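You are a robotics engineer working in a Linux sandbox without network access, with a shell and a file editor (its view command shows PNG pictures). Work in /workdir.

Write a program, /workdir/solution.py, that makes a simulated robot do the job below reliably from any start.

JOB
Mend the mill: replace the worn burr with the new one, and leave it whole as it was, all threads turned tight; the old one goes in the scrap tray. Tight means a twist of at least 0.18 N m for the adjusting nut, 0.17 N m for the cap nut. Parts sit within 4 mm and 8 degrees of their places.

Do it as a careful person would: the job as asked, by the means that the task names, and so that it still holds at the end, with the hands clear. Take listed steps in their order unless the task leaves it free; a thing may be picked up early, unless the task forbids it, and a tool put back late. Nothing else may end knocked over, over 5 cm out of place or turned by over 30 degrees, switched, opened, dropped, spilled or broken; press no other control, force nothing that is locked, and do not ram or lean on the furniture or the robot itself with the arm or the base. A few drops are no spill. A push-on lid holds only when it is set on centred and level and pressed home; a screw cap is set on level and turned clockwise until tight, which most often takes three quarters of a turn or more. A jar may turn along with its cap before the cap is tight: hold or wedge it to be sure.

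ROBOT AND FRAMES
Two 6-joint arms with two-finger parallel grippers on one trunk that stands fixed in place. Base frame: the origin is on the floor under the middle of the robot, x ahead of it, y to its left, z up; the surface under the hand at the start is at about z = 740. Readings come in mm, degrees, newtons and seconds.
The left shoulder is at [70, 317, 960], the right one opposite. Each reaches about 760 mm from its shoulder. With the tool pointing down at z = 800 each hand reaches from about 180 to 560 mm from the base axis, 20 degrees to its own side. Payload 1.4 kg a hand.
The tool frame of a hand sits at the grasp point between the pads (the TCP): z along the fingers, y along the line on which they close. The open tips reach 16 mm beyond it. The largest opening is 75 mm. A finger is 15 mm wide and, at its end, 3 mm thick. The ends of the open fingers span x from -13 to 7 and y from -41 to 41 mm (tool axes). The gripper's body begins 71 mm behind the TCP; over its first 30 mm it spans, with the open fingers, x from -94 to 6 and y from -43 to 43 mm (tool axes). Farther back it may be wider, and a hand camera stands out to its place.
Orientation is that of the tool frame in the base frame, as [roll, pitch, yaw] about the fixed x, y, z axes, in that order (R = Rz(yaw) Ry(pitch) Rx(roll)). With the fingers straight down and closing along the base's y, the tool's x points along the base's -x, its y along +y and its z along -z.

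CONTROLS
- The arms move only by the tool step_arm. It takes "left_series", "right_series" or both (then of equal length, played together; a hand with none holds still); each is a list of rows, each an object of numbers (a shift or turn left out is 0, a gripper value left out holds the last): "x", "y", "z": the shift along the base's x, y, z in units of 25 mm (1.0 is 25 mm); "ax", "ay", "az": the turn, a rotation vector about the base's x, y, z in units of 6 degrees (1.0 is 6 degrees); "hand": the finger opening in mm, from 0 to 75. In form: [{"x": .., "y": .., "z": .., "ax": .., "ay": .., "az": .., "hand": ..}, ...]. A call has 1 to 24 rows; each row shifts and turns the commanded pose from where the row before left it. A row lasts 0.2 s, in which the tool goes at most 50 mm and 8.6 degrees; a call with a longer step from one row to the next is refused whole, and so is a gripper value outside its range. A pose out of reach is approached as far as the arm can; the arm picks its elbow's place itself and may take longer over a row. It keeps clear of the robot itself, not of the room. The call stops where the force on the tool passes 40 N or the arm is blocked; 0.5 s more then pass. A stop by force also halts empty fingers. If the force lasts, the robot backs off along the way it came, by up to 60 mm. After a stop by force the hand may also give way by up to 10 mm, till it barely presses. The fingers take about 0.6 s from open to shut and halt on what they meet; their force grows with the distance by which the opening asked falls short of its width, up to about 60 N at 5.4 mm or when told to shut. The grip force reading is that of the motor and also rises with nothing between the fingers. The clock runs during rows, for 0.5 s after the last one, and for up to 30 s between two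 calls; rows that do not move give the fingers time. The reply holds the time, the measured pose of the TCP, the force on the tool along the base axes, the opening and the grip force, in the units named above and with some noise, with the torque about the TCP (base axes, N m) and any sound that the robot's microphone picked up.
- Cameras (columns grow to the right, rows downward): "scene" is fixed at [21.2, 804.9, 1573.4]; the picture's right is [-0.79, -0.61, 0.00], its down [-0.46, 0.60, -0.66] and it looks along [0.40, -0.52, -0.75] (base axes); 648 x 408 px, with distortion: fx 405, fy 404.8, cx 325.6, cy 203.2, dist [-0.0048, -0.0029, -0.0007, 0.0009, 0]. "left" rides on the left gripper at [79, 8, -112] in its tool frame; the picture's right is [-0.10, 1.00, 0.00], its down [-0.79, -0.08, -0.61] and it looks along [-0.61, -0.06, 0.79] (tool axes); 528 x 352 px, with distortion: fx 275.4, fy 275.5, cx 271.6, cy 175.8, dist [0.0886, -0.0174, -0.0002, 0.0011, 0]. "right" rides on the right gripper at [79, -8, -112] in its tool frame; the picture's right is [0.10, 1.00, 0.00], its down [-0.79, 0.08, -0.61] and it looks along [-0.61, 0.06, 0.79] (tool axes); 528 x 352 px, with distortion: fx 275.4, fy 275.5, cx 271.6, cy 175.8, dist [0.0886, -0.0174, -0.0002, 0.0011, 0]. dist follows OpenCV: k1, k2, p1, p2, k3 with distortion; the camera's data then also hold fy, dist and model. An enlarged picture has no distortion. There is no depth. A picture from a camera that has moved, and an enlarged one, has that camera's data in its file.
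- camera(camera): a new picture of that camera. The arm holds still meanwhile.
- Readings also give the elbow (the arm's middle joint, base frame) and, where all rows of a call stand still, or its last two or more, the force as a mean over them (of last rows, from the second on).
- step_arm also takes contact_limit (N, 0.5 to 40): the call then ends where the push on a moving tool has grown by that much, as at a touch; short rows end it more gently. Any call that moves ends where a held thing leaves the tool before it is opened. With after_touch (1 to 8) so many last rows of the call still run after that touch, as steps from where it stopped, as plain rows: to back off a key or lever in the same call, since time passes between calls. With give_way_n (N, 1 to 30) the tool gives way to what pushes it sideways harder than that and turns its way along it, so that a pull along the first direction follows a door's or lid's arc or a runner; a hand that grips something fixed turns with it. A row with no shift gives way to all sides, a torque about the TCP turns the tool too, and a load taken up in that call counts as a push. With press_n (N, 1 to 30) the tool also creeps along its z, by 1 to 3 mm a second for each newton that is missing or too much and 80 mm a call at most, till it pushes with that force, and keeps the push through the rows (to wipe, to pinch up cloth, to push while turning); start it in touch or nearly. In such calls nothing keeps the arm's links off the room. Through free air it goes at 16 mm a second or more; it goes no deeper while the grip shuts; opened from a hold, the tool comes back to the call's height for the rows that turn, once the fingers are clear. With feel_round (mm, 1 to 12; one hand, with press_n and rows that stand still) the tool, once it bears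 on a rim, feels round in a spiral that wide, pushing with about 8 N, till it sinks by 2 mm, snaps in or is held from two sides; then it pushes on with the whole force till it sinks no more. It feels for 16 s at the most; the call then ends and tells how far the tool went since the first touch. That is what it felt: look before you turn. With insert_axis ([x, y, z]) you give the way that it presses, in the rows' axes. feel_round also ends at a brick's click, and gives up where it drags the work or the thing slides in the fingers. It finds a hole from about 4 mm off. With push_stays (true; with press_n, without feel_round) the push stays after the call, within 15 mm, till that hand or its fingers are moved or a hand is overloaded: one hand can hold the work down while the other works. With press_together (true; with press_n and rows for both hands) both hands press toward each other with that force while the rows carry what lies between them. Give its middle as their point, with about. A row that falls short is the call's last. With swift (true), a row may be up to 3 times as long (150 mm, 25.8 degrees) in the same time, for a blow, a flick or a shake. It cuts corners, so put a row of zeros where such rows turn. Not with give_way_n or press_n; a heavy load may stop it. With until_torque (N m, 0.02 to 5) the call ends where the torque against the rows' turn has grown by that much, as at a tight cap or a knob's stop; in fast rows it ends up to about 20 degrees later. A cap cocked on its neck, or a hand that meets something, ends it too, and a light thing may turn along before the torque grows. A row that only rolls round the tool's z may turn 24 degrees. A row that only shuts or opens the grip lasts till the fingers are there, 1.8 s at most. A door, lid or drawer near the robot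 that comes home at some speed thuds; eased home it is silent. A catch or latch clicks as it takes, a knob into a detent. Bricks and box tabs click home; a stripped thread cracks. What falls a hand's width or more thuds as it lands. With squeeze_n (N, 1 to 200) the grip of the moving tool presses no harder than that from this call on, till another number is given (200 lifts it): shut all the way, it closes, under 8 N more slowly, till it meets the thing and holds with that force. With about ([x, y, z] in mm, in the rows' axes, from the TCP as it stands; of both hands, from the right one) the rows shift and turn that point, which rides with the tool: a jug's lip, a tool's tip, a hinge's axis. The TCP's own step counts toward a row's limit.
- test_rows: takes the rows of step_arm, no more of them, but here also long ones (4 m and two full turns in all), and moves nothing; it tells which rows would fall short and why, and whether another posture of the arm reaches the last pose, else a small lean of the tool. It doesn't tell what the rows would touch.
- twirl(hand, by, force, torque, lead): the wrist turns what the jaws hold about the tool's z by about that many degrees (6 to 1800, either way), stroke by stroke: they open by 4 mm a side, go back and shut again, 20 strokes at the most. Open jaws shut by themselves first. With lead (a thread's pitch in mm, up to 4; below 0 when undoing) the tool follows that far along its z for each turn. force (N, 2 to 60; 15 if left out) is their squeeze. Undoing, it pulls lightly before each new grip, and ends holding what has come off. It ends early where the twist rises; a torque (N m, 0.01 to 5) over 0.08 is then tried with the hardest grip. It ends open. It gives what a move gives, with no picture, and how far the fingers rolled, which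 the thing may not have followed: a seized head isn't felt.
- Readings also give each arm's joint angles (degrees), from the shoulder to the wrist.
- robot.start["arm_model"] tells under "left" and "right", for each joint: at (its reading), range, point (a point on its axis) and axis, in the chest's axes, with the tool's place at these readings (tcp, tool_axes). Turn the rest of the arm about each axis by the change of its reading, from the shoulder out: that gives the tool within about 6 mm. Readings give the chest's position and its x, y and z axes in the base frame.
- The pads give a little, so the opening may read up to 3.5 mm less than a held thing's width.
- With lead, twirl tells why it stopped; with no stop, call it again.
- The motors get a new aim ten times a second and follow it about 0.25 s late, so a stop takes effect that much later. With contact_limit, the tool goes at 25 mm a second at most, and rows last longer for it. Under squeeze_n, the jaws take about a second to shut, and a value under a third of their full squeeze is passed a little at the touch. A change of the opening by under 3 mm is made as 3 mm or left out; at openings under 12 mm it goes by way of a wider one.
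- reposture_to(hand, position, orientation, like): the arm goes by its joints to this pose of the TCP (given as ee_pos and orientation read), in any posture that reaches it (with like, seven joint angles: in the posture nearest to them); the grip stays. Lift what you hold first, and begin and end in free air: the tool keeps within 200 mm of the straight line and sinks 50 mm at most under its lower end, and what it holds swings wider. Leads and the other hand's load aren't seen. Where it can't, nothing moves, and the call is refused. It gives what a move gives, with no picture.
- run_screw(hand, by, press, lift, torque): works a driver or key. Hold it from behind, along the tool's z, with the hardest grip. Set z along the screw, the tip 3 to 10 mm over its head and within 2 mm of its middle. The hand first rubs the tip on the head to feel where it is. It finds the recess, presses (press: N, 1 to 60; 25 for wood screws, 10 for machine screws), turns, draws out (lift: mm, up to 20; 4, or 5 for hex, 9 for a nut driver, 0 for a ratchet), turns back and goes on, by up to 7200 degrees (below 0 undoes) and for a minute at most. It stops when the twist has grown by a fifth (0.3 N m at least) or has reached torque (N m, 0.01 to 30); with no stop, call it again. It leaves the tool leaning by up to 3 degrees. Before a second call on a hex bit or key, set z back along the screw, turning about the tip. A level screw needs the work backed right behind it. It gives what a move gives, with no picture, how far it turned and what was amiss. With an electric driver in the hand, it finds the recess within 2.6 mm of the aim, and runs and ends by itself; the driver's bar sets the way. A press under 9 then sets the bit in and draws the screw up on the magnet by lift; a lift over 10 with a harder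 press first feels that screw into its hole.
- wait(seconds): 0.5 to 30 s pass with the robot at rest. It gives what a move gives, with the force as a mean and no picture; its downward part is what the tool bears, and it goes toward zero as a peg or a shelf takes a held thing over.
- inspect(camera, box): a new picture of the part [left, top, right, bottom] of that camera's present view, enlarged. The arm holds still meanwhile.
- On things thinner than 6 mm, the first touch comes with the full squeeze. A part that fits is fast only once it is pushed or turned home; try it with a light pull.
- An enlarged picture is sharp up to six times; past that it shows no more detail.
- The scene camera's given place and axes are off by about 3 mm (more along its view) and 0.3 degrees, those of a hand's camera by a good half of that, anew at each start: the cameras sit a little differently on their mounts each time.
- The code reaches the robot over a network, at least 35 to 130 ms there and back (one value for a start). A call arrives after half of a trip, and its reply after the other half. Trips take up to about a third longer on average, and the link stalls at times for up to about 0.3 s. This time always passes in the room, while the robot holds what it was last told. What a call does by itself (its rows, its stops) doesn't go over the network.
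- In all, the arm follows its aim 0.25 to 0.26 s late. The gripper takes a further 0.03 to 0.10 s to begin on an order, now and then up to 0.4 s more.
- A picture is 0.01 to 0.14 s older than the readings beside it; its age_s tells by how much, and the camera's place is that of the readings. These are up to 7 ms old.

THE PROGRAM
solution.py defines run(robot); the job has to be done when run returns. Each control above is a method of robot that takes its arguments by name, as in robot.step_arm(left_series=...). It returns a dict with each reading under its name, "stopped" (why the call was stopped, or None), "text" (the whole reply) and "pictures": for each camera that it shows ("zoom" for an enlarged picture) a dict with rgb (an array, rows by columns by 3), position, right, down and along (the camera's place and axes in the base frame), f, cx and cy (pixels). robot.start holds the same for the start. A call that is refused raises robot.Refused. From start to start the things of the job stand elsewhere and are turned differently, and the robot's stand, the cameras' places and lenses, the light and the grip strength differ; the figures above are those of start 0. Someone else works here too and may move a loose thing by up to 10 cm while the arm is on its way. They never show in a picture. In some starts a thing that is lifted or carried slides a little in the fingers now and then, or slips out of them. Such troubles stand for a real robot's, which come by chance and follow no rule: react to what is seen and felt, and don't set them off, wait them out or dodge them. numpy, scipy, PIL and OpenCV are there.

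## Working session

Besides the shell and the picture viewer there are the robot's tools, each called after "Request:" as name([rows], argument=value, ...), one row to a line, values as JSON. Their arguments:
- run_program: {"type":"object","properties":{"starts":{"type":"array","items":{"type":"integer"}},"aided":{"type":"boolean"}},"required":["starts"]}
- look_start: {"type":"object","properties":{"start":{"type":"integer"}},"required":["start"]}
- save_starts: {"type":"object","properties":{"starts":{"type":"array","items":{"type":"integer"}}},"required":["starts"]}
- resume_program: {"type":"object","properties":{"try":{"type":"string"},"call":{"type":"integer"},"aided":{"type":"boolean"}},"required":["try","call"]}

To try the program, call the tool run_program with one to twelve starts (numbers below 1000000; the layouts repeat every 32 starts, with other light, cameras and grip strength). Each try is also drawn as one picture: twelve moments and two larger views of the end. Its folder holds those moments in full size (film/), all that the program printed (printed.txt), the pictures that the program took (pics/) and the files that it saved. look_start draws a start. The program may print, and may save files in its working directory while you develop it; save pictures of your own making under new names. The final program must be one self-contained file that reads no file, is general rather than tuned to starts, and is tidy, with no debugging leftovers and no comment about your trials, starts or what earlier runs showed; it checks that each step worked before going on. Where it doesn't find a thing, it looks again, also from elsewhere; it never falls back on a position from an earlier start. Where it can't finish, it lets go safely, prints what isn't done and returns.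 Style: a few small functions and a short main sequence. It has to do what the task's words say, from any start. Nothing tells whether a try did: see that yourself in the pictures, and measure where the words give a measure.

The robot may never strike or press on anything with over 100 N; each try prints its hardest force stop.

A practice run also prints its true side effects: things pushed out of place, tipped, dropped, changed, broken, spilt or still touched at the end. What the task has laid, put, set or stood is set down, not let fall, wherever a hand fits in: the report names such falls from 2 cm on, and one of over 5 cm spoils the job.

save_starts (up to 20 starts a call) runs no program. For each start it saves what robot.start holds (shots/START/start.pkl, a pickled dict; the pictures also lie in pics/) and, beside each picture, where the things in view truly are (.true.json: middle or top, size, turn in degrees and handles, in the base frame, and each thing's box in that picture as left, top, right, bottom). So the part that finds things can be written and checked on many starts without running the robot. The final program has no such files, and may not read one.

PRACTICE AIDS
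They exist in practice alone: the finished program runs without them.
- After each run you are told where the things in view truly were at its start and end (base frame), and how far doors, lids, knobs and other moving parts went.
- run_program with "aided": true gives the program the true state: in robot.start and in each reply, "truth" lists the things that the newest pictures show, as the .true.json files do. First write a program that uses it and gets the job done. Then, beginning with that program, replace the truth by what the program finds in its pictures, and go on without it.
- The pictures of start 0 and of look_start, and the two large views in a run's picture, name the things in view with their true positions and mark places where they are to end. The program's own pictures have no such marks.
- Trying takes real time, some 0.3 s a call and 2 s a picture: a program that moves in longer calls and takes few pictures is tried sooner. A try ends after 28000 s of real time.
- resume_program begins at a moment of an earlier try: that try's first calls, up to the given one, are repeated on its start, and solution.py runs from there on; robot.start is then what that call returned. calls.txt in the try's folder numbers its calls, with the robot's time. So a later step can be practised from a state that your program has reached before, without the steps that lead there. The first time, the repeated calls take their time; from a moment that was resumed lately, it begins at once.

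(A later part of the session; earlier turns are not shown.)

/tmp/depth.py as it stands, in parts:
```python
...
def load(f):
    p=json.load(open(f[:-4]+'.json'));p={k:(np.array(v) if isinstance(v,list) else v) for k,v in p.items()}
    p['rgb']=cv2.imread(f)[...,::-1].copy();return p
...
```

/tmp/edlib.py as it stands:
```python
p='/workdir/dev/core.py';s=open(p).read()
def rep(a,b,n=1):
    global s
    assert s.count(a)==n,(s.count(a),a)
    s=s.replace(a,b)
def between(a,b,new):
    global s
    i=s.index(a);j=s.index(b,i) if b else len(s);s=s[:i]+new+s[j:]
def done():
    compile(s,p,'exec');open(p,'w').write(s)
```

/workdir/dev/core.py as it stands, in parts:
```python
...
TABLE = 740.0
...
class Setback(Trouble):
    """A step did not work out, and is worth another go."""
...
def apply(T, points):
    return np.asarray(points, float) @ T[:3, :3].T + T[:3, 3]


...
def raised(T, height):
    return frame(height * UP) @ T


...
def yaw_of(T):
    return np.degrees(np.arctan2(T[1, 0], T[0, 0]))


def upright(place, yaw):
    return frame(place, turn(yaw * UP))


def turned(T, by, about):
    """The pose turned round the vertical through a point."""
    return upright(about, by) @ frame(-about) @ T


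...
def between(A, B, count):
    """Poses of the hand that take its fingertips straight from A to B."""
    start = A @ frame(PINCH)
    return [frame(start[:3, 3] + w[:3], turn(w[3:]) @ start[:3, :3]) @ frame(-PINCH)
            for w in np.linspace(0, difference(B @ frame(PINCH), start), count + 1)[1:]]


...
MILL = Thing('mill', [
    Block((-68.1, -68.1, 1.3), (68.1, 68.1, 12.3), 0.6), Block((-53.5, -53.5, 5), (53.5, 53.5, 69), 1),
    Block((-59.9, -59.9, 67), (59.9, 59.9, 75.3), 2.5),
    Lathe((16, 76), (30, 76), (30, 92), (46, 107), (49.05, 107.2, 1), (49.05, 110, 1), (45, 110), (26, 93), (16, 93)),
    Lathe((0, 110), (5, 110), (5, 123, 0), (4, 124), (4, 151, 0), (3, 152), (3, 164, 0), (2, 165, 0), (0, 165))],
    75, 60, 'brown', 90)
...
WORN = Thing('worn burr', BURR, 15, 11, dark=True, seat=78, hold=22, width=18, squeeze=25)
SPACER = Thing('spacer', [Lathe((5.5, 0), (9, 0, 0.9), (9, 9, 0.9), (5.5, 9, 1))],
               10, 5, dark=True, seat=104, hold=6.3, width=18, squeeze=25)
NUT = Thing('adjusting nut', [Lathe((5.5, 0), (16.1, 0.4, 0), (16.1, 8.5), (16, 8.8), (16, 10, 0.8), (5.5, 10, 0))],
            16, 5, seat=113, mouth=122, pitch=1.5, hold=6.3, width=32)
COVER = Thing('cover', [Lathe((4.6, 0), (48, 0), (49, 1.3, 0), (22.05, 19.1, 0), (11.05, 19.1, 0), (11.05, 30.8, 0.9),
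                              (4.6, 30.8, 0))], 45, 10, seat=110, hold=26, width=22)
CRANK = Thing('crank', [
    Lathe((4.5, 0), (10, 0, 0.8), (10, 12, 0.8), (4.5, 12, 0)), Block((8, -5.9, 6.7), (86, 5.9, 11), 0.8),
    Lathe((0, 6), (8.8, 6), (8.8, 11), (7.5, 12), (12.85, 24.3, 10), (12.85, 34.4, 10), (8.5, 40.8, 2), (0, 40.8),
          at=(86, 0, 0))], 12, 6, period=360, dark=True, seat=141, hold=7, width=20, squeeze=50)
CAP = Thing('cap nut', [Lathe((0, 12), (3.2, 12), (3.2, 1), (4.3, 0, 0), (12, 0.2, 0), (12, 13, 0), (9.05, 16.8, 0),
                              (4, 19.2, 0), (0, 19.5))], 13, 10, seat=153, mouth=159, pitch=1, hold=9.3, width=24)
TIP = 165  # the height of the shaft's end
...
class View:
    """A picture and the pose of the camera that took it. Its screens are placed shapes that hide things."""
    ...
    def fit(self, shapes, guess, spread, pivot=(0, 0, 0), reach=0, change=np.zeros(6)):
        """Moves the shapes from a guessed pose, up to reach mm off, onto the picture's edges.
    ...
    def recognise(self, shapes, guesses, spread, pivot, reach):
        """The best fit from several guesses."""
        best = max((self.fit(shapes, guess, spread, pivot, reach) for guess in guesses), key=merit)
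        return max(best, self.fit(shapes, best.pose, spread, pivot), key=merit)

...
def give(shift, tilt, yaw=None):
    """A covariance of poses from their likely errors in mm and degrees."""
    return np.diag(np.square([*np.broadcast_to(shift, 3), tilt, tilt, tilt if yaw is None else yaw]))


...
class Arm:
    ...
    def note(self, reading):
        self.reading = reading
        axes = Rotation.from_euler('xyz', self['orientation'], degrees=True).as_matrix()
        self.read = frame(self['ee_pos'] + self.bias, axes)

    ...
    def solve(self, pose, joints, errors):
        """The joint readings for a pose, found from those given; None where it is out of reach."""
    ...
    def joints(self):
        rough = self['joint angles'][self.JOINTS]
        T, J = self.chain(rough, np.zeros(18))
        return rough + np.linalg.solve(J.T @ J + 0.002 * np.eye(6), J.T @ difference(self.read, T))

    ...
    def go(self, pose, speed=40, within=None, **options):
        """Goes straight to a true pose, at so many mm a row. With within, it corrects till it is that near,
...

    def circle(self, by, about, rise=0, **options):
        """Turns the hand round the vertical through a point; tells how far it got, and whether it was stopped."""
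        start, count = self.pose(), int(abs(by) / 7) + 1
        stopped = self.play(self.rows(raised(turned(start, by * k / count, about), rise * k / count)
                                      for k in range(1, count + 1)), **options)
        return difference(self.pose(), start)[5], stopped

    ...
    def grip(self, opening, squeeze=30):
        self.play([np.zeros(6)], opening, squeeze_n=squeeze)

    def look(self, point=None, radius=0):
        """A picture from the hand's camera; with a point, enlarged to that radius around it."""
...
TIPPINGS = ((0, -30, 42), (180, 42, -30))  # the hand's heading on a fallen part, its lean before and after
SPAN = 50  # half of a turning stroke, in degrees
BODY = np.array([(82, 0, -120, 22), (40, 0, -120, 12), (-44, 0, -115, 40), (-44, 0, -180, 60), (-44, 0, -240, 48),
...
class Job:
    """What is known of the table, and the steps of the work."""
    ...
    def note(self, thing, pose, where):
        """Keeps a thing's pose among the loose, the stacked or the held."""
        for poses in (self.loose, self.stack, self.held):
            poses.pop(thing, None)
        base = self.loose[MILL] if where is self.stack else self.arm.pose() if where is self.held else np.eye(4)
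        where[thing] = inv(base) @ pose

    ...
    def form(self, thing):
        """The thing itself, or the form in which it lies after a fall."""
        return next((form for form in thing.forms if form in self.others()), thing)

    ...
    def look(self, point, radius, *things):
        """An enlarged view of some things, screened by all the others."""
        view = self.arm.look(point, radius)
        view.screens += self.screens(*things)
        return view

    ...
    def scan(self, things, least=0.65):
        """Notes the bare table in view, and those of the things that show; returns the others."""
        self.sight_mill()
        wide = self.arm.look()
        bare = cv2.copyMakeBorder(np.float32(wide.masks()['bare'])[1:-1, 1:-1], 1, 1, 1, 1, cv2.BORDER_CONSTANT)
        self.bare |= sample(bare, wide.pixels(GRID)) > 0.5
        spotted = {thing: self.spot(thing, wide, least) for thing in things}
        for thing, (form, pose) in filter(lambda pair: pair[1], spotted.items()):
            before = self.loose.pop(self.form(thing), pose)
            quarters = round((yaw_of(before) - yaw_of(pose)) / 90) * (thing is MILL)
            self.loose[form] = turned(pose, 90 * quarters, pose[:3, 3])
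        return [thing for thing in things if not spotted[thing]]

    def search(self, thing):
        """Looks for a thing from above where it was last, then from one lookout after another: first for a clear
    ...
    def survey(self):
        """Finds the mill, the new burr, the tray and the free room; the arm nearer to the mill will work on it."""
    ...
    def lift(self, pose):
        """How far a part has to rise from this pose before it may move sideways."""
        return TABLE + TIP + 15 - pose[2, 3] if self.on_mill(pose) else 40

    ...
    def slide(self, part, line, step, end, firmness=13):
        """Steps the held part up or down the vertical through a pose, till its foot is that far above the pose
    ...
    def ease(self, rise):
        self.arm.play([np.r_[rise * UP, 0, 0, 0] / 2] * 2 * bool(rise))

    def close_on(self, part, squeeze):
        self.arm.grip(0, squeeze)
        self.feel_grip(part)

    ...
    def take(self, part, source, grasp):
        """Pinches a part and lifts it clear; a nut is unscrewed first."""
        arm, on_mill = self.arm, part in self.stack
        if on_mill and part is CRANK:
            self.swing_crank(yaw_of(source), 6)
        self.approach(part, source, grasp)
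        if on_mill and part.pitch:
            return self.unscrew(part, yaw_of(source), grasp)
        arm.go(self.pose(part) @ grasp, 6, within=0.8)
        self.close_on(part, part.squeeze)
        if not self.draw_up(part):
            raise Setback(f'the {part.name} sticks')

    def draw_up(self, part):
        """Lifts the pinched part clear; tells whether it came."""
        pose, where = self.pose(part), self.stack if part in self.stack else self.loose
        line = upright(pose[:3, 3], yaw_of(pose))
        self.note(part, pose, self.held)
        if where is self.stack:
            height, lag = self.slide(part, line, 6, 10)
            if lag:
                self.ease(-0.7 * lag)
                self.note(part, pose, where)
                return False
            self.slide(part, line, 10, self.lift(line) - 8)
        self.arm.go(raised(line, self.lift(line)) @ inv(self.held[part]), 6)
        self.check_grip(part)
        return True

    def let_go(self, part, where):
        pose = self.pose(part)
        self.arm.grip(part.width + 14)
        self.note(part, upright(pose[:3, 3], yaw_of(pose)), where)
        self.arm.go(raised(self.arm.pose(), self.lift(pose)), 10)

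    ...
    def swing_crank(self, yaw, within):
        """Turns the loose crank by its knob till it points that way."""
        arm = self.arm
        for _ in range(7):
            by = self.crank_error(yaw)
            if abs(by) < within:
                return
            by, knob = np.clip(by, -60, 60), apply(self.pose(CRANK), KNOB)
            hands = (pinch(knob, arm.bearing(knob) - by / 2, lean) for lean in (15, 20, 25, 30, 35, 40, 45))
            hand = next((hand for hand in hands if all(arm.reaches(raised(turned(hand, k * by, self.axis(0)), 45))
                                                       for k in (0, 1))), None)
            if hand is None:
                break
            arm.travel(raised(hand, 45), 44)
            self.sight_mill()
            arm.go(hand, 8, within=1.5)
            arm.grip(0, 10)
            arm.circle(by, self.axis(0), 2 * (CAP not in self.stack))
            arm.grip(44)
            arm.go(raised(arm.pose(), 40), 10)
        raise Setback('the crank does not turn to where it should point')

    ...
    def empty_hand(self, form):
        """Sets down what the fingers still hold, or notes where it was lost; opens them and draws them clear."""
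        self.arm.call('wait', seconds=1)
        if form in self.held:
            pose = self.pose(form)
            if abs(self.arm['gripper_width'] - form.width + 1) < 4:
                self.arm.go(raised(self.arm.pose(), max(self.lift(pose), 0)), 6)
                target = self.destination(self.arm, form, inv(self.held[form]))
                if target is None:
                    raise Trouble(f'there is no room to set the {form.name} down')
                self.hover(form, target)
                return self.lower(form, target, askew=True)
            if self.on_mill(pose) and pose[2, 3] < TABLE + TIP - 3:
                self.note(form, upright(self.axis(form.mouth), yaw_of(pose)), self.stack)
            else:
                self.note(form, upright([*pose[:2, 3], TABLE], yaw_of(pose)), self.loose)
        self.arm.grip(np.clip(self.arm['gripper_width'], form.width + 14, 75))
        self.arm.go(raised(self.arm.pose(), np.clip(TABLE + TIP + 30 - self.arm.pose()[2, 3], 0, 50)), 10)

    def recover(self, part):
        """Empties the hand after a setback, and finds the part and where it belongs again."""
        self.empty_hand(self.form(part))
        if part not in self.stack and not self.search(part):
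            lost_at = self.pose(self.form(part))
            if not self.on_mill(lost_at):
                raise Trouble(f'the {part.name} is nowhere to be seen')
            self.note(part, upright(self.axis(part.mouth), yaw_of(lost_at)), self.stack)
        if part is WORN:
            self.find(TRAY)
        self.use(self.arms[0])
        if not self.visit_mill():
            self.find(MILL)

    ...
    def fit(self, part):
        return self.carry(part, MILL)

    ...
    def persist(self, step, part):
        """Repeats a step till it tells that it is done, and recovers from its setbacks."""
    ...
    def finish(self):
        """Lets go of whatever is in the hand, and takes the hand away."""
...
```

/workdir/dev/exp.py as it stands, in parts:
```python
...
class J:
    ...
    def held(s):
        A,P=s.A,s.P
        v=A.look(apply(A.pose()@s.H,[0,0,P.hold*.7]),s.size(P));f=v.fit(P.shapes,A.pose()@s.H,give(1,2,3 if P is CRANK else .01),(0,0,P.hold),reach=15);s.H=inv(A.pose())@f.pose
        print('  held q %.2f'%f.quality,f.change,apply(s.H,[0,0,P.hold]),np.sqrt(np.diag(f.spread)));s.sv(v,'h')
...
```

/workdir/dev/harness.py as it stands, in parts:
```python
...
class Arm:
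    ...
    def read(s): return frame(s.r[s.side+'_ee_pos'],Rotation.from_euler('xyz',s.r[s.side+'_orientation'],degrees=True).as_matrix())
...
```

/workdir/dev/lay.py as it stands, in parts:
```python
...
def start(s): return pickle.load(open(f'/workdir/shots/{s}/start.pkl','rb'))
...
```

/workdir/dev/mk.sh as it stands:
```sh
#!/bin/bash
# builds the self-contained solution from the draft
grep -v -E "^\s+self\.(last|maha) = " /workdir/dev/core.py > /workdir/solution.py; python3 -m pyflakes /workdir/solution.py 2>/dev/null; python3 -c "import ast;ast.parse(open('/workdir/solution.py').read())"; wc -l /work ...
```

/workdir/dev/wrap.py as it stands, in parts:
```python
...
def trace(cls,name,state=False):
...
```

```bash
cd /workdir; cp dev/core.py dev/core_051.py; python3 - <<'E'
exec(open('/tmp/edlib.py').read())
rep("""SPAN = 50  # half""","""UNDER = {SPACER: WORN, CRANK: COVER}  # parts of about one width, which a low pinch takes together
SPAN = 50  # half""")
rep("""        arm.go(self.pose(part) @ grasp, 6, within=0.8)
        self.close_on(part, part.squeeze)
        if not self.draw_up(part):
            raise Setback(f'the {part.name} sticks')

    def draw_up(self, part):
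        \"\"\"Lifts the pinched part clear; tells whether it came.\"\"\"
""","""        for higher in (0, 1.5, 3):
            arm.go(raised(self.pose(part) @ grasp, higher), 6, within=0.8)
            self.close_on(part, part.squeeze)
            if self.draw_up(part):
                return
            arm.grip(part.width + 14)
        raise Setback(f'the {part.name} does not come off by itself')

    def has_risen(self, part, height):
        \"\"\"Whether a part in the mill shows that much above its seat, rather than on it.\"\"\"
        pose, spread = self.pose(part), give(1.5, 0.4, 0.01)
        view = self.look(apply(pose, part.hold), part.radius + 20, part)
        seated, risen = (view.fit(part.shapes, raised(pose, rise), spread, part.middle, 2) for rise in (0, height))
        return risen.quality > max(seated.quality + 0.1, 0.5)

    def draw_up(self, part):
        \"\"\"Lifts the pinched part clear, unless it sticks or takes another one along; tells whether it came.\"\"\"
""")
rep("""            if lag:
                self.ease(-0.7 * lag)
                self.note(part, pose, where)
                return False
""","""            if lag or (UNDER.get(part) in self.stack and self.has_risen(UNDER[part], height)):
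                self.ease(-0.7 * lag)
                self.slide(part, line, -5, height + 5 if lag else 2)
                self.note(part, pose, where)
                return False
""")
rep("""            before = self.loose.pop(self.form(thing), pose)
            quarters = round((yaw_of(before) - yaw_of(pose)) / 90) * (thing is MILL)
            self.loose[form] = turned(pose, 90 * quarters, pose[:3, 3])
""","""            before = self.loose.pop(self.form(thing), pose)
            quarters = round((yaw_of(before) - yaw_of(pose)) / 90) * (thing is MILL)
            self.loose[form] = turned(pose, 90 * quarters, pose[:3, 3])
            self.stack.pop(thing, None)
""")
rep("""        \"\"\"Empties the hand after a setback, and finds the part and where it belongs again.\"\"\"
        self.empty_hand(self.form(part))
        if part not in self.stack and not self.search(part):
""","""        \"\"\"Empties the hand after a setback, and finds the part and where it belongs again.
        After every third setback, even a part that should be in the mill is looked for on the table.\"\"\"
        self.empty_hand(self.form(part))
        found = part in self.stack and self.variant or self.search(part)
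        if not (found or part in self.stack):
""")
done()
E
sed -n '/def draw_up/,/def let_go/p;/def recover/,/def carry/p' dev/core.py; sed -n 1,80p dev/tools.py
```

```text
    def draw_up(self, part):
        """Lifts the pinched part clear, unless it sticks or takes another one along; tells whether it came."""
        pose, where = self.pose(part), self.stack if part in self.stack else self.loose
        line = upright(pose[:3, 3], yaw_of(pose))
        self.note(part, pose, self.held)
        if where is self.stack:
            height, lag = self.slide(part, line, 6, 10)
            if lag or (UNDER.get(part) in self.stack and self.has_risen(UNDER[part], height)):
                self.ease(-0.7 * lag)
                self.slide(part, line, -5, height + 5 if lag else 2)
                self.note(part, pose, where)
                return False
            self.slide(part, line, 10, self.lift(line) - 8)
        self.arm.go(raised(line, self.lift(line)) @ inv(self.held[part]), 6)
        self.check_grip(part)
        return True

    def let_go(self, part, where):
    def recover(self, part):
        """Empties the hand after a setback, and finds the part and where it belongs again.
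        After every third setback, even a part that should be in the mill is looked for on the table."""
        self.empty_hand(self.form(part))
        found = part in self.stack and self.variant or self.search(part)
        if not (found or part in self.stack):
            lost_at = self.pose(self.form(part))
            if not self.on_mill(lost_at):
                raise Trouble(f'the {part.name} is nowhere to be seen')
            self.note(part, upright(self.axis(part.mouth), yaw_of(lost_at)), self.stack)
        if part is WORN:
            self.find(TRAY)
        self.use(self.arms[0])
        if not self.visit_mill():
            self.find(MILL)

    def carry(self, part, goal):
import pickle,sys,os,time
import numpy as np,cv2
np.set_printoptions(precision=2,suppress=True,linewidth=220)
def draw(v,k=2):
    im=cv2.resize(v.picture['rgb'][:,:,::-1],None,fx=k,fy=k,interpolation=cv2.INTER_CUBIC);im=(255*(im/255.)**.75).astype(np.uint8)
    for L in getattr(v,'all',[]):
        for u,ok in zip(L['u'],L['ok']):
            cv2.circle(im,tuple(np.int32(((u+.5)*k-.5)*16)),18,(255,255,0) if ok else (255,0,255),-1,cv2.LINE_AA,4)
    return im
def hook(S):
    """keep every fit's points on the view, for drawing"""
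    old=S.View.fit
    def fit(self,*a,**k):
        self.last=None;f=old(self,*a,**k)
        if self.last: self.all=getattr(self,'all',[])+[self.last]
        return f
    S.View.fit=fit
def save(v,name): cv2.imwrite(name+'.png',draw(v))
class Proxy:
    LIMIT=3600
    """robot wrapper: keeps truth, lets a resumed run have the layout's start"""
    def __init__(s,robot,shot=None):
        s.T0=time.time();s.robot=robot;s.start=robot.start;s.truth={};s.n=0;s.all=0;s.last=None;s.t=0;s.out=sys.stdout;s.calls=None
        if shot is not None: s.start=pickle.load(open(f'/workdir/shots/{shot}/start.pkl','rb'))
    def __getattr__(s,name):
        if name=='Refused': return s.robot.Refused
        def f(**k):
            if time.time()-s.T0>s.LIMIT: raise RuntimeError('dev time limit')
            r=getattr(s.robot,name)(**k);s.n+=name!='test_rows';s.all+=1;s.last=r;s.t=r.get('time',s.t)
            for t in r.get('truth') or []: s.truth[t['name']]=t
            if s.calls and name!='test_rows':
                for sd in('left','right'):
                    if sd+'_series' in k:
                        d=np.sum([[w.get(c,0) for c in('x','y','z','ax','ay','az')] for w in k[sd+'_series']],0)*np.repeat([25,6],3)
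                        print(s.n,'%.0f'%s.t,sd[0],len(k[sd+'_series']),d.round(1),'->',*[np.array(r[sd+'_'+c]) for c in('ee_pos','orientation','contact_force','wrist_torque','gripper_width')],file=s.calls,flush=True)
            if r.get('stopped'): print('   STOP',r['stopped'][:110],file=s.out)
            ex=[l for l in r['text'].split('\n') if any(w in l.lower() for w in('sound','heard','click','thud','crack'))]
            if ex: print('   SOUND',ex,file=s.out)
            return r
        return f
    def tr(s,n):
        t=s.truth.get(n);return t and (t['centre'],t['yaw'],t['tilt'],t['foot_top_z'])
def show(A,n=''):
    print(n,'#%d'%A.robot.n,A.pose()[:3,3],'F',A['contact_force'],A['wrist_torque'],'w',A['gripper_width'],A['finger_force'])
def sheet(V,out='/tmp/m.png',cols=3,w=640):
    a=[cv2.resize(draw(v),(w,w*2//3),interpolation=cv2.INTER_AREA) for v in V]
    while len(a)%cols:a.append(a[0]*0)
    cv2.imwrite(out,np.vstack([np.hstack(a[i:i+cols]) for i in range(0,len(a),cols)]))
def boot(robot,core,side='left',shot=14,M=None,errors=None):
    robot=Proxy(robot,shot);A=core.Arm(robot,side);A.find_mount(A.wide);A.call('wait',seconds=.5)
    A.errors[:]=[-1.65,-0.05,0.76,0.35,-4.06,0.54,0,0,0,0,0,0,2.78,4.25,0.47,-0.31,-1.7,-1.2];A.spread[:6,:6]*=.01;A.spread[12:,12:]*=.1
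    return robot,A
```

```bash
cd /workdir; python3 - <<'E'
exec(open('/tmp/edlib.py').read())
between("    def draw_up(self, part):","        self.arm.go(raised(line, self.lift(line)) @ inv(self.held[part]), 6)\n        self.check_grip",'''    def comes_alone(self, part, line):
        """Draws the held part a little way up the shaft; goes back if it sticks or takes the one under it along."""
        height, lag = self.slide(part, line, 6, 10)
        if lag:
            self.ease(-0.7 * lag)
            return False
        if UNDER.get(part) in self.stack and self.has_risen(UNDER[part], height):
            self.slide(part, line, -5, 2)
            return False
        return True

    def draw_up(self, part):
        """Lifts the pinched part clear; tells whether it came."""
        pose, on_mill = self.pose(part), part in self.stack
        line = upright(pose[:3, 3], yaw_of(pose))
        self.note(part, pose, self.held)
        if on_mill:
            if not self.comes_alone(part, line):
                self.note(part, pose, self.stack)
                return False
            self.slide(part, line, 10, self.lift(line) - 8)
''')
rep("""        found = part in self.stack and self.variant or self.search(part)
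        if not (found or part in self.stack):
""","""        if part in self.stack:
            if self.variant == 0:
                self.search(part)
        elif not self.search(part):
""")
done()
E
diff dev/core_051.py dev/core.py
cat > solution.py <<'E'
import sys;sys.path.insert(0,'/workdir/dev')
from wrap import *
trace(Job,'has_risen');trace(Job,'comes_alone',True)
def main(robot):
    job=Job(robot);job.survey()
    kind=int(abs(robot.start['left_ee_pos'][0])*10)%2
    steps=[(job.examine, CRANK),(job.remove, CAP), (job.remove, CRANK), (job.remove, COVER), (job.remove, NUT), (job.remove, SPACER),(job.scrap, WORN)]
    otake=Job.take
    def take(s,part,source,grasp):
        if part in UNDER and part in s.stack: grasp=raised(grasp,-4.2 if part is CRANK else -3.6)
        return otake(s,part,source,grasp)
    Job.take=take
    for st in steps: job.persist(*st)
    job.finish()
def run(robot): go(robot,main)
E
```

```text
674a675
> UNDER = {SPACER: WORN, CRANK: COVER}  # parts of about one width, which a low pinch takes together
824a826
>             self.stack.pop(thing, None)
1068,1071c1070,1094
<         arm.go(self.pose(part) @ grasp, 6, within=0.8)
<         self.close_on(part, part.squeeze)
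<         if not self.draw_up(part):
<             raise Setback(f'the {part.name} sticks')
---
>         for higher in (0, 1.5, 3):
>             arm.go(raised(self.pose(part) @ grasp, higher), 6, within=0.8)
>             self.close_on(part, part.squeeze)
>             if self.draw_up(part):
>                 return
>             arm.grip(part.width + 14)
>         raise Setback(f'the {part.name} does not come off by itself')
> 
>     def has_risen(self, part, height):
>         """Whether a part in the mill shows that much above its seat, rather than on it."""
>         pose, spread = self.pose(part), give(1.5, 0.4, 0.01)
>         view = self.look(apply(pose, part.hold), part.radius + 20, part)
>         seated, risen = (view.fit(part.shapes, raised(pose, rise), spread, part.middle, 2) for rise in (0, height))
>         return risen.quality > max(seated.quality + 0.1, 0.5)
> 
>     def comes_alone(self, part, line):
>         """Draws the held part a little way up the shaft; goes back if it sticks or takes the one under it along."""
>         height, lag = self.slide(part, line, 6, 10)
>         if lag:
>             self.ease(-0.7 * lag)
>             return False
>         if UNDER.get(part) in self.stack and self.has_risen(UNDER[part], height):
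>             self.slide(part, line, -5, 2)
>             return False
>         return True
1075c1098
<         pose, where = self.pose(part), self.stack if part in self.stack else self.loose
---
>         pose, on_mill = self.pose(part), part in self.stack
1078,1082c1101,1103
<         if where is self.stack:
<             height, lag = self.slide(part, line, 6, 10)
<             if lag:
<                 self.ease(-0.7 * lag)
<                 self.note(part, pose, where)
---
>         if on_mill:
>             if not self.comes_alone(part, line):
>                 self.note(part, pose, self.stack)
1278c1299,1300
<         """Empties the hand after a setback, and finds the part and where it belongs again."""
---
>         """Empties the hand after a setback, and finds the part and where it belongs again.
>         After every third setback, even a part that should be in the mill is looked for on the table."""
1280c1302,1305
<         if part not in self.stack and not self.search(part):
---
>         if part in self.stack:
>             if self.variant == 0:
>                 self.search(part)
>         elif not self.search(part):
```

Request:
run_program(starts=[231,228,234,217], aided=true)

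```text
start 231: the program ran to its end; ended at 914 s after 659 calls; force stops 0; side effects: none; picture: runs/052_start231/film.png
truly, at the start (base frame, mm): coffee mill middle [369.0, 86.0, 822.0], turned -86.0 degrees; grounds drawer middle [353.0, 85.0, 772.0], turned -86.0 degrees; burr middle [519.0, 156.0, 753.0], turned 35.0 degrees; copper hopper cover middle [369.0, 86.0, 865.0], turned -86.0 degrees; crank handle middle [373.0, 41.0, 901.0], turned -86.0 degrees; cap nut middle [369.0, 86.0, 903.0], turned -86.0 degrees; scrap top [489.0, -146.0, 744.0], turned -90.0 degrees; scrap tray middle [489.0, -146.0, 751.0], turned -90.0 degrees; leaflet middle [723.0, 64.0, 873.0], turned -104.0 degrees
truly, at the end (base frame, mm): coffee mill middle [369.0, 86.0, 822.0], turned -86.0 degrees; grounds drawer middle [353.0, 85.0, 772.0], turned -86.0 degrees; grinding ring middle [369.0, 86.0, 824.0], turned -86.0 degrees; burr middle [519.0, 156.0, 753.0], turned 35.0 degrees; spacer sleeve middle [502.0, 326.0, 744.0], turned -46.0 degrees; copper hopper cover middle [379.0, 489.0, 755.0], turned -18.0 degrees; crank handle middle [462.0, 401.0, 760.0], turned 16.0 degrees; adjusting nut middle [370.0, 329.0, 745.0], turned -64.0 degrees; cap nut middle [430.0, 280.0, 750.0], turned 26.0 degrees; worn burr middle [479.0, -134.0, 757.0], turned -126.0 degrees; scrap top [489.0, -146.0, 744.0], turned -91.0 degrees

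start 228: the program ran to its end; ended at 876 s after 668 calls; force stops 0; side effects: none; picture: runs/052_start228/film.png
truly, at the start (base frame, mm): coffee mill middle [496.0, 192.0, 822.0], turned -80.0 degrees; grounds drawer middle [481.0, 189.0, 772.0], turned -80.0 degrees; burr middle [515.0, 19.0, 753.0], turned -91.0 degrees; copper hopper cover middle [496.0, 192.0, 865.0], turned -80.0 degrees; crank handle middle [504.0, 149.0, 901.0], turned -80.0 degrees; cap nut middle [496.0, 192.0, 903.0], turned -80.0 degrees; scrap top [491.0, -97.0, 744.0], turned -30.0 degrees; scrap tray middle [491.0, -97.0, 751.0], turned -30.0 degrees
truly, at the end (base frame, mm): coffee mill middle [496.0, 192.0, 822.0], turned -80.0 degrees; grounds drawer middle [481.0, 189.0, 772.0], turned -80.0 degrees; spacer sleeve middle [369.0, 311.0, 744.0], turned -66.0 degrees; copper hopper cover middle [373.0, 41.0, 755.0], turned -106.0 degrees; crank handle middle [463.0, 519.0, 760.0], turned 28.0 degrees; adjusting nut middle [469.0, 433.0, 745.0], turned 25.0 degrees; worn burr middle [487.0, -94.0, 757.0], turned -115.0 degrees; scrap top [491.0, -97.0, 744.0], turned -30.0 degrees; scrap tray middle [491.0, -97.0, 751.0], turned -30.0 degrees; leaflet middle [818.0, -37.0, 873.0], turned -81.0 degrees
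Letting go where the hand is: the left arm cannot reach [492. -89. 852.].

start 234: the program ran to its end; ended at 831 s after 595 calls; force stops 0; side effects: none; picture: runs/052_start234/film.png
truly, at the start (base frame, mm): coffee mill middle [363.0, 167.0, 822.0], turned -71.0 degrees; grounds drawer middle [348.0, 162.0, 772.0], turned -71.0 degrees; burr middle [486.0, 218.0, 753.0], turned 178.0 degrees; copper hopper cover middle [363.0, 167.0, 865.0], turned -71.0 degrees; crank handle middle [378.0, 125.0, 901.0], turned -71.0 degrees; cap nut middle [363.0, 167.0, 903.0], turned -71.0 degrees; scrap top [361.0, 1.0, 744.0], turned 2.0 degrees; leaflet middle [684.0, 150.0, 873.0], turned -92.0 degrees; scrap tray middle [361.0, 1.0, 751.0], turned 2.0 degrees
truly, at the end (base frame, mm): coffee mill middle [363.0, 167.0, 822.0], turned -71.0 degrees; grounds drawer middle [348.0, 162.0, 772.0], turned -71.0 degrees; grinding ring middle [363.0, 167.0, 824.0], turned -71.0 degrees; burr middle [486.0, 218.0, 753.0], turned 178.0 degrees; spacer sleeve middle [319.0, 434.0, 744.0], turned -17.0 degrees; copper hopper cover middle [274.0, 599.0, 755.0], turned 6.0 degrees; crank handle middle [371.0, 539.0, 760.0], turned 38.0 degrees; adjusting nut middle [466.0, 360.0, 745.0], turned -58.0 degrees; cap nut middle [398.0, 422.0, 750.0], turned -50.0 degrees; worn burr middle [359.0, 8.0, 757.0], turned -89.0 degrees; scrap top [361.0, 1.0, 744.0], turned 2.0 degrees

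start 217: the program ran to its end; ended at 1010 s after 765 calls; force stops 0; side effects: none; picture: runs/052_start217/film.png
truly, at the start (base frame, mm): coffee mill middle [477.0, 211.0, 822.0], turned -62.0 degrees; grounds drawer middle [463.0, 204.0, 772.0], turned -62.0 degrees; burr middle [521.0, -64.0, 753.0], turned 53.0 degrees; copper hopper cover middle [477.0, 211.0, 865.0], turned -62.0 degrees; crank handle middle [498.0, 172.0, 901.0], turned -62.0 degrees; cap nut middle [477.0, 211.0, 903.0], turned -62.0 degrees; scrap tray middle [490.0, -210.0, 751.0], turned -90.0 degrees; leaflet middle [780.0, 110.0, 873.0], turned -88.0 degrees
truly, at the end (base frame, mm): coffee mill middle [477.0, 211.0, 822.0], turned -62.0 degrees; grounds drawer middle [463.0, 204.0, 772.0], turned -62.0 degrees; grinding ring middle [477.0, 211.0, 824.0], turned -62.0 degrees; burr middle [521.0, -64.0, 753.0], turned 53.0 degrees; spacer sleeve middle [334.0, 387.0, 744.0], turned -23.0 degrees; copper hopper cover middle [361.0, 497.0, 755.0], turned -17.0 degrees; crank handle middle [372.0, 43.0, 760.0], turned -39.0 degrees; adjusting nut middle [313.0, -38.0, 745.0], turned -125.0 degrees; cap nut middle [408.0, 394.0, 750.0], turned 48.0 degrees; worn burr middle [490.0, -208.0, 757.0], turned -141.0 degrees; scrap top [491.0, -210.0, 744.0], turned -90.0 degrees
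Another go: stopped in row 8 (left hand): the held thing left the tool; the commanded pose is now the measured one.
Another go: stopped in row 3 (left hand): the held thing left the tool; the commanded pose is now the measured one.
```

```bash
cd /workdir; bash dev/mk.sh; for r in 231 228 234 217; do echo == $r; grep -n -A6 "has_risen" runs/052_start$r/log.txt | grep -E "has_risen|see|=>" | sed 's/  */ /g' | cut -c1-150; grep -E "close_on (crank|spacer)" -A1 runs/052_start$r/log.txt | grep "=>" | sed 's/  */ /g'; done; tail -30 runs/052_start228/log.txt | cut -c1-170; tail -5 runs/052_start228/steps.txt
```

```text
1410 /workdir/solution.py
== 231
186:#283 t404 has_risen cover 13.66
187-#284 t404 see coverF q0.88 [ 1.5 0.4 0.8 -0.2 -0.1 -0. ] n 308
188-#284 t404 see coverF q0.84 [ 1.5 0.5 -12.6 -0.1 -0.2 0. ] n 309
189-#284 t404 => False
190-#284 t404 => True F [-1. 0.1 -1.9] [ 0.01 -0.1 -0.02] w 18.3
192-#286 t407 => (31.70, 0) F [ 1. -0.2 -1.3] [ 0.03 -0.03 -0.04] w 18.3
367:#523 t766 has_risen worn burr 11.78
368-#524 t766 see burrF q0.26 [-1.9 -0.5 -0.3 -0.1 0. -0. ] n 105
369-#524 t766 see burrF q0.86 [-1.2 -0.1 2.7 -0.2 -0.3 0. ] n 101
370-#524 t766 => True
372-#527 t769 => (1.85, 0) F [ 0. -0.4 0.3] [0.06 0.01 0.04] w 17.2
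373-#527 t769 => False F [ 0. -0.4 0.3] [0.06 0.01 0.04] w 17.2
381:#536 t778 has_risen worn burr 16.51
382-#537 t778 see burrF q0.32 [-0.7 -1.7 1.8 0.1 0. 0. ] n 98
383-#537 t778 see burrF q0.80 [-1.5 0.5 2.7 0.1 -0.1 -0. ] n 102
384-#537 t778 => True
386-#541 t782 => (1.50, 0) F [ 0.3 -0.1 1.3] [-0.02 0.03 -0.05] w 17.2
387-#541 t782 => False F [ 0.3 -0.1 1.3] [-0.02 0.03 -0.05] w 17.2
395:#549 t790 has_risen worn burr 15.63
396-#550 t790 see burrF q0.86 [-1.7 -0.6 2.6 -0. -0.3 0. ] n 100
397-#550 t790 see burrF q0.37 [ 0.1 3.9 0.3 -0.2 0.2 -0. ] n 129
398-#550 t790 => False
399-#550 t790 => True F [ 0.6 -0.2 -2.4] [-0.05 0. 0.03] w 17.0
401-#556 t799 => (75.55, 0) F [-1. 0.3 -1.4] [ 0.06 -0.04 0.03] w 17.0
#280 t401 => None F [-0.9 1.3 -0.5] [-0.09 0.04 -0.01] w 18.3
#521 t764 => None F [-1.9 1.2 0.3] [0.03 0.03 0.04] w 17.2
#533 t775 => None F [0.9 0.1 0.2] [ 0. 0.03 -0.05] w 17.2
#546 t787 => None F [-1. 0.3 0.1] [-0.03 -0.05 0.02] w 17.0
== 228
180:#309 t401 has_risen cover 10.02
181-#310 t401 see coverF q0.93 [-0.1 0.3 -0.1 -0.2 0.1 0. ] n 289
182-#310 t401 see coverF q0.94 [ -0.1 0.4 -10. -0.1 0.1 0. ] n 289
183-#310 t401 => False
184-#310 t401 => True F [-1.1 -0.3 -3.2] [ 0.08 -0.06 0. ] w 18.5
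186-#312 t404 => (32.01, 0) F [-6.7 1.3 -2.5] [0.07 0. 0. ] w 18.5
365:#575 t782 has_risen worn burr 14.83
366-#576 t782 see burrF q0.37 [-0.3 0.1 1.4 -0. 0.1 -0. ] n 100
367-#576 t782 see burrF q0.93 [-0. 1.4 1.8 -0.1 0.1 -0. ] n 81
368-#576 t782 => True
370-#581 t787 => (-0.35, 0) F [-4.4 1.1 1. ] [ 0.01 -0.03 0.01] w 16.8
371-#581 t787 => False F [-4.4 1.1 1. ] [ 0.01 -0.03 0.01] w 16.8
379:#592 t797 has_risen worn burr 12.04
380-#593 t797 see burrF q0.88 [-0.8 0.5 1.8 0.3 -0.4 -0. ] n 96
381-#593 t797 see burrF q0.29 [ 3.1 1.3 1.3 -0.2 0.1 -0. ] n 78
382-#593 t797 => False
383-#593 t797 => True F [-2.4 0.3 -0.7] [-0.01 -0.02 -0.04] w 16.6
385-#599 t805 => (73.46, 0) F [-5. 1.9 -3.4] [ 0.03 -0.09 -0.06] w 16.6
#306 t398 => None F [-0.9 0.1 -0.2] [-0.01 -0.08 -0.05] w 18.5
#572 t779 => None F [2.6 0. 0.6] [ 0.01 0.05 -0.02] w 16.8
#590 t795 => None F [ 0.7 -0.6 -0.1] [-0.02 0.01 -0.01] w 16.6
== 234
198:#267 t386 has_risen cover 15.71
199-#268 t386 see coverF q0.90 [ 0.9 0.4 0.3 -0.1 -0.2 -0. ] n 316
200-#268 t386 see coverF q0.15 [-0.7 0.8 -2.2 0.1 0.1 -0. ] n 305
201-#268 t386 => False
202-#268 t386 => True F [ 2.2 -1.1 -2. ] [ 0.05 -0.03 0.02] w 18.4
204-#270 t389 => (34.69, 0) F [-1.5 0.6 -1.5] [ 0.03 0. -0.01] w 18.4
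379:#515 t747 has_risen worn burr 15.79
380-#516 t747 see burrF q0.87 [-0.1 1.2 1.9 -0.1 -0.2 -0. ] n 97
381-#516 t747 see burrF q0.19 [ 0.6 0.4 2.2 -0. 0.1 -0. ] n 101
382-#516 t747 => False
383-#516 t747 => True F [-0.6 -0.2 -1.9] [ 0.05 -0.04 0.03] w 16.7
385-#522 t755 => (74.69, 0) F [-0.5 0.4 -0.8] [ 0.01 -0.03 0. ] w 16.7
#264 t382 => None F [ 5.4 -2.8 1.1] [-0.01 0.07 0.06] w 18.4
#512 t744 => None F [-1.1 -0.4 -0.4] [ 0.03 -0.07 0.04] w 16.7
== 217
199:#312 t420 has_risen cover 10.13
200-#313 t420 see coverF q0.89 [ 1.1 0.6 0.1 -0.2 0. -0. ] n 302
201-#313 t420 see coverF q0.88 [ 1.1 0.7 -9.9 -0.1 -0. 0. ] n 302
202-#313 t420 => False
203-#313 t420 => True F [ 0.7 -0.9 -1.8] [ 0.04 -0.07 -0.01] w 18.2
205-#315 t423 => (33.84, 0) F [-3.7 1. -3.4] [ 0.05 -0.04 -0.02] w 18.2
436:#619 t861 has_risen worn burr 11.24
437-#620 t861 see burrF q0.33 [ 0.5 -1.9 -0.3 -0. 0.1 0. ] n 96
438-#620 t861 see burrF q0.89 [-1.3 1.1 1.9 0. -0.3 0. ] n 46
439-#620 t861 => True
441-#624 t865 => (1.37, 0) F [-0.3 -0.5 3.4] [0.03 0.01 0.02] w 16.6
442-#624 t865 => False F [-0.3 -0.5 3.4] [0.03 0.01 0.02] w 16.6
450:#636 t876 has_risen worn burr 13.90
451-#637 t876 see burrF q0.89 [-1.1 1.4 1.8 0.1 -0.1 0. ] n 104
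452-#637 t876 see burrF q0.22 [-2. -1.2 1.3 -0. 0.1 -0. ] n 108
453-#637 t876 => False
454-#637 t876 => True F [-0.6 0.1 -0.8] [ 0. -0.05 -0.02] w 16.6
456-#643 t885 => (74.09, 0) F [-0.3 0.5 -0.7] [-0.04 -0.04 0. ] w 16.6
#309 t417 => None F [ 1.9 0.6 -0.4] [-0.02 0.08 0. ] w 18.2
#349 t465 => None F [0.5 0.3 0.6] [ 0.01 -0.01 -0.01] w 18.2
#379 t504 => None F [0.6 0.4 2.1] [ 0.01 0.08 -0.04] w 18.2
#617 t858 => None F [ 1. -0.8 -0.1] [0. 0. 0.01] w 17.0
#633 t873 => None F [-0.5 0.6 -0.3] [0.01 0.05 0.04] w 16.6
#616 t822   plan worn burr scrap tray
#616 t822   => (left, [-5.5  0.  32.7]y180t25, [493.2 194.5 818. ]y-11t0, [495.6 -92.1 744. ]y-40t0, scrap tray)
#616 t822   take worn burr [493.2 194.5 818. ]y-11t0 [-5.5  0.  32.7]y180t25
#620 t826    see millC q0.87 [ 0.7 -0.5  0.3 -0.  -0.2 -0. ] n 195
#623 t830    see millC q0.94 [-0.2 -0.2 -0.   0.   0.1  0. ] n 254
#624 t830    see burr q0.74 [-0.5  0.1  0.6 -0.1 -0.4 -0. ] n 145
#631 t835    close_on worn burr 25
#632 t837    => None F [-1.6  0.7  0.4] [ 0.08 -0.03  0.  ] w 16.8
#632 t837    draw_up worn burr
#632 t837     comes_alone worn burr [492.9 194.7 818.6]y-11t0
#632 t837      slide worn burr [492.9 194.7 818.6]y-11t0 6 10
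#635 t840      => (12.73, 0) F [ 1.2  0.1 -1.5] [ 0.03 -0.06  0.  ] w 16.8
#635 t840     => True F [ 1.2  0.1 -1.5] [ 0.03 -0.06  0.  ] w 16.8
#635 t840     slide worn burr [492.9 194.7 818.6]y-11t0 10 93.35
#644 t852     => (102.28, 0) F [-7.5  1.1 -3.7] [-0.07 -0.1   0.03] w 16.8
#646 t853     see burr q0.92 [ 0.   1.1 -0.6 -0.   0.1  0. ] n 194
#646 t853     see burr q0.91 [ 0.   1.1 -0.6 -0.   0.1  0. ] n 194
#646 t853    => True
#646 t853   put_in_tray worn burr [495.6 -92.1 744. ]y-40t0
#650 t858    see burr q0.96 [ 0.1  0.  -0.  -0.2  0.  -0. ] n 195
#650 t858    see burr q0.96 [  0.2   0.    0.   -0.2 -12.   -0. ] n 195
#650 t858    check_tray [495.64 -92.13 744.  ]
#652 t860    slide worn burr [495.6 -92.1 744. ]y-40t0 -5 -30 13
#659 t867    => (2.20, 17.91) F [-4.4  2.8  3.7] [ 0.04  0.07 -0.01] w 16.8
#660 t868    let_go worn burr {}
#663 t871    see burr q0.95 [ 0.9 -1.4  0.2 -0.1 -0.4  0. ] n 201
#663 t871    check_tray [496.49 -93.97 747.68]
#664 t871  => True
#664 t871  empty_hand adjusting nut
#668 t876  END real 598s cpu 40s
661 869 l 1 [0. 0. 0. 0. 0. 0.] -> [484.3 -91.4 783.2] [-177.3   23.5  140.5] [ 0.  -0.5 -0.2] [ 0.05 -0.02  0.  ] 31.7
662 871 l 5 [-0.2  0.1 40.   0.   0.  -0. ] -> [482.2 -90.3 815.5] [-177.3   23.   140.5] [-2.2  0.9 -3.7] [-0.08 -0.07 -0.02] 31.7
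666 874 l 1 [0. 0. 0. 0. 0. 0.] -> [483.8 -90.1 818.6] [-177.3   23.2  140.5] [ 3.4 -2.6  0.2] [-0.01  0.03  0.05] 45.6
667 875 l 1 [0. 0. 0. 0. 0. 0.] -> [484.1 -90.4 820.1] [-177.3   23.2  140.5] [ 6.  -4.9  0.1] [0.05 0.03 0.  ] 74.6
668 876 l 4 [ 0.  0. 80.  0.  0.  0.] -> [485.  -91.5 851.4] [-177.3   24.1  140.5] [ 1.1 -1.2  0.4] [-0.06 -0.03 -0.04] 74.6
```

```bash
cd /workdir; python3 - <<'E'
exec(open('/tmp/edlib.py').read())
between("    def has_risen(self, part, height):","    def comes_alone(",'''    def has_risen(self, part, height):
        """Whether a part in the mill shows about that much above its seat, rather than on it."""
        pose = self.pose(part)
        view = self.look(apply(pose, part.hold), part.radius + 20, part)
        fit = view.recognise(part.shapes, [pose, raised(pose, height)], give(1.5, 0.4, 0.01), part.middle, 2)
        return fit.quality > 0.55 and (fit.pose - pose)[2, 3] > 0.7 * height

''')
rep('''    def circle(self, by, about, rise=0, **options):''','''    def rise(self, height, speed):
        """Goes straight up by that much, or as far as the arm gets."""
        for pose in (raised(self.pose(), gain) for gain in np.arange(height, 0, -5)):
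            if self.solve(pose, self.joints(), self.errors) is not None:
                return self.go(pose, speed)

    def circle(self, by, about, rise=0, **options):''')
rep("self.arm.go(raised(self.arm.pose(), max(self.lift(pose), 0)), 6)","self.arm.rise(self.lift(pose), 6)")
rep("self.arm.go(raised(self.arm.pose(), np.clip(TABLE + TIP + 30 - self.arm.pose()[2, 3], 0, 50)), 10)","self.arm.rise(min(TABLE + TIP + 30 - self.arm.pose()[2, 3], 50), 10)")
rep("self.arm.go(raised(self.arm.pose(), self.lift(pose)), 10)","self.arm.rise(self.lift(pose), 10)")
rep("            arm.go(raised(arm.pose(), 40), 10)","            arm.rise(40, 10)")
done()
E
bash dev/mk.sh; awk 'length>120' solution.py; grep -n "\.rise(" solution.py
cat > /tmp/hr.py <<'E'
import sys,pickle;sys.path.insert(0,'/workdir/dev')
import core;from core import *
for run in (231,228,234,217):
    f=open(f'/workdir/runs/052_start{run}/fits.pkl','rb');L=[]
    while True:
        try: L.append(pickle.load(f))
        except EOFError: break
    F=[x for x in L if x[0]=='fit' and x[1] in('burr','cover')]
    for a,b in zip(F[::2],F[1::2]):
        v=View(a[3]);v.pose=a[4];v.screens=a[5]
        pose,up=a[7][0],b[7][0];h=(up-pose)[2,3]
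        fit=v.recognise(a[6],[pose,up],give(1.5,0.4,0.01),a[7][2],2)
        print(run,a[1],a[2],'h %.1f q %.2f n %d dz %.1f'%(h,fit.quality,fit.count,(fit.pose-pose)[2,3]),fit.quality>.55 and (fit.pose-pose)[2,3]>.7*h)
E
python3 /tmp/hr.py
```

```text
1416 /workdir/solution.py
1118:        self.arm.rise(self.lift(pose), 10)
1278:            arm.rise(40, 10)
1289:                self.arm.rise(self.lift(pose), 6)
1300:        self.arm.rise(min(TABLE + TIP + 30 - self.arm.pose()[2, 3], 50), 10)
231 cover 284 h 13.7 q 0.88 n 270 dz 0.8 False
231 burr 524 h 11.8 q 0.90 n 89 dz 14.6 True
231 burr 537 h 16.5 q 0.80 n 82 dz 19.2 True
231 burr 550 h 15.6 q 0.86 n 86 dz 2.6 False
228 cover 310 h 10.0 q 0.94 n 273 dz 0.0 False
228 burr 576 h 14.8 q 0.93 n 77 dz 16.7 True
228 burr 593 h 12.0 q 0.88 n 84 dz 1.8 False
234 cover 268 h 15.7 q 0.90 n 283 dz 0.3 False
234 burr 516 h 15.8 q 0.88 n 85 dz 2.1 False
217 cover 313 h 10.1 q 0.89 n 268 dz 0.1 False
217 burr 620 h 11.2 q 0.89 n 41 dz 13.2 True
217 burr 637 h 13.9 q 0.89 n 93 dz 1.8 False
```

```bash
cd /workdir; cp solution.py dev/sol_053.py; cat > solution.py <<'E'
import sys;sys.path.insert(0,'/workdir/dev')
from wrap import *
UNDER.clear()
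def main(robot):
    job=Job(robot);job.survey()
    steps=[(job.examine, CRANK),(job.remove, CAP), (job.remove, CRANK), (job.remove, COVER), (job.remove, NUT), (job.remove, SPACER),(job.scrap, WORN)]
    otake=Job.take
    def take(s,part,source,grasp):
        if part is SPACER and part in s.stack: grasp=raised(grasp,-4)
        return otake(s,part,source,grasp)
    Job.take=take
    for st in steps: job.persist(*st)
    job.finish()
def run(robot): go(robot,main)
E
```

```text
(no output)
```

Request:
run_program(starts=[231,228], aided=true)

```text
start 231: the program ran to its end; ended at 1054 s after 798 calls; force stops 0; side effects: none; picture: runs/053_start231/film.png
truly, at the start (base frame, mm): coffee mill middle [369.0, 86.0, 822.0], turned -86.0 degrees; grounds drawer middle [353.0, 85.0, 772.0], turned -86.0 degrees; burr middle [519.0, 156.0, 753.0], turned 35.0 degrees; copper hopper cover middle [369.0, 86.0, 865.0], turned -86.0 degrees; crank handle middle [373.0, 41.0, 901.0], turned -86.0 degrees; cap nut middle [369.0, 86.0, 903.0], turned -86.0 degrees; scrap top [489.0, -146.0, 744.0], turned -90.0 degrees; scrap tray middle [489.0, -146.0, 751.0], turned -90.0 degrees; leaflet middle [723.0, 64.0, 873.0], turned -104.0 degrees
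truly, at the end (base frame, mm): coffee mill middle [369.0, 86.0, 822.0], turned -86.0 degrees; grounds drawer middle [353.0, 85.0, 772.0], turned -86.0 degrees; grinding ring middle [370.0, 86.0, 824.0], turned -86.0 degrees; burr middle [519.0, 156.0, 753.0], turned 35.0 degrees; spacer sleeve middle [497.0, 325.0, 744.0], turned -66.0 degrees; copper hopper cover middle [380.0, 486.0, 755.0], turned -17.0 degrees; crank handle middle [465.0, 401.0, 760.0], turned 16.0 degrees; adjusting nut middle [370.0, 328.0, 745.0], turned -62.0 degrees; cap nut middle [432.0, 279.0, 750.0], turned 27.0 degrees; worn burr middle [488.0, -145.0, 757.0], turned -93.0 degrees; scrap top [489.0, -146.0, 744.0], turned -90.0 degrees
Another go: the spacer does not come to stand.
Another go: the worn burr is not where it should be.
Another go: the worn burr is not where it should be.
Another go: the worn burr is not where it should be.

start 228: the program ran to its end; ended at 856 s after 646 calls; force stops 0; side effects: none; picture: runs/053_start228/film.png
truly, at the start (base frame, mm): coffee mill middle [496.0, 192.0, 822.0], turned -80.0 degrees; grounds drawer middle [481.0, 189.0, 772.0], turned -80.0 degrees; burr middle [515.0, 19.0, 753.0], turned -91.0 degrees; copper hopper cover middle [496.0, 192.0, 865.0], turned -80.0 degrees; crank handle middle [504.0, 149.0, 901.0], turned -80.0 degrees; cap nut middle [496.0, 192.0, 903.0], turned -80.0 degrees; scrap top [491.0, -97.0, 744.0], turned -30.0 degrees; scrap tray middle [491.0, -97.0, 751.0], turned -30.0 degrees
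truly, at the end (base frame, mm): coffee mill middle [496.0, 192.0, 822.0], turned -80.0 degrees; grounds drawer middle [481.0, 189.0, 772.0], turned -80.0 degrees; grinding ring middle [496.0, 192.0, 824.0], turned -80.0 degrees; burr middle [515.0, 19.0, 753.0], turned -91.0 degrees; spacer sleeve middle [370.0, 310.0, 744.0], turned -64.0 degrees; copper hopper cover middle [375.0, 56.0, 755.0], turned -104.0 degrees; crank handle middle [468.0, 522.0, 760.0], turned 29.0 degrees; adjusting nut middle [469.0, 432.0, 745.0], turned 50.0 degrees; cap nut middle [418.0, 389.0, 750.0], turned -79.0 degrees; worn burr middle [487.0, -94.0, 757.0], turned -108.0 degrees; scrap top [491.0, -97.0, 744.0], turned -30.0 degrees
```

```bash
cd /workdir; bash dev/mk.sh; cmp solution.py dev/sol_053.py && echo same; awk 'length>120' solution.py; grep -n -i -E "truth|open\(|pickle|import " solution.py
```

```text
1416 /workdir/solution.py
same
7:from collections import namedtuple
8:from itertools import product
10:import cv2
11:import numpy as np
12:from numpy.linalg import inv, norm
13:from scipy.ndimage import binary_erosion, distance_transform_edt
14:from scipy.spatial import cKDTree
15:from scipy.spatial.transform import Rotation
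```

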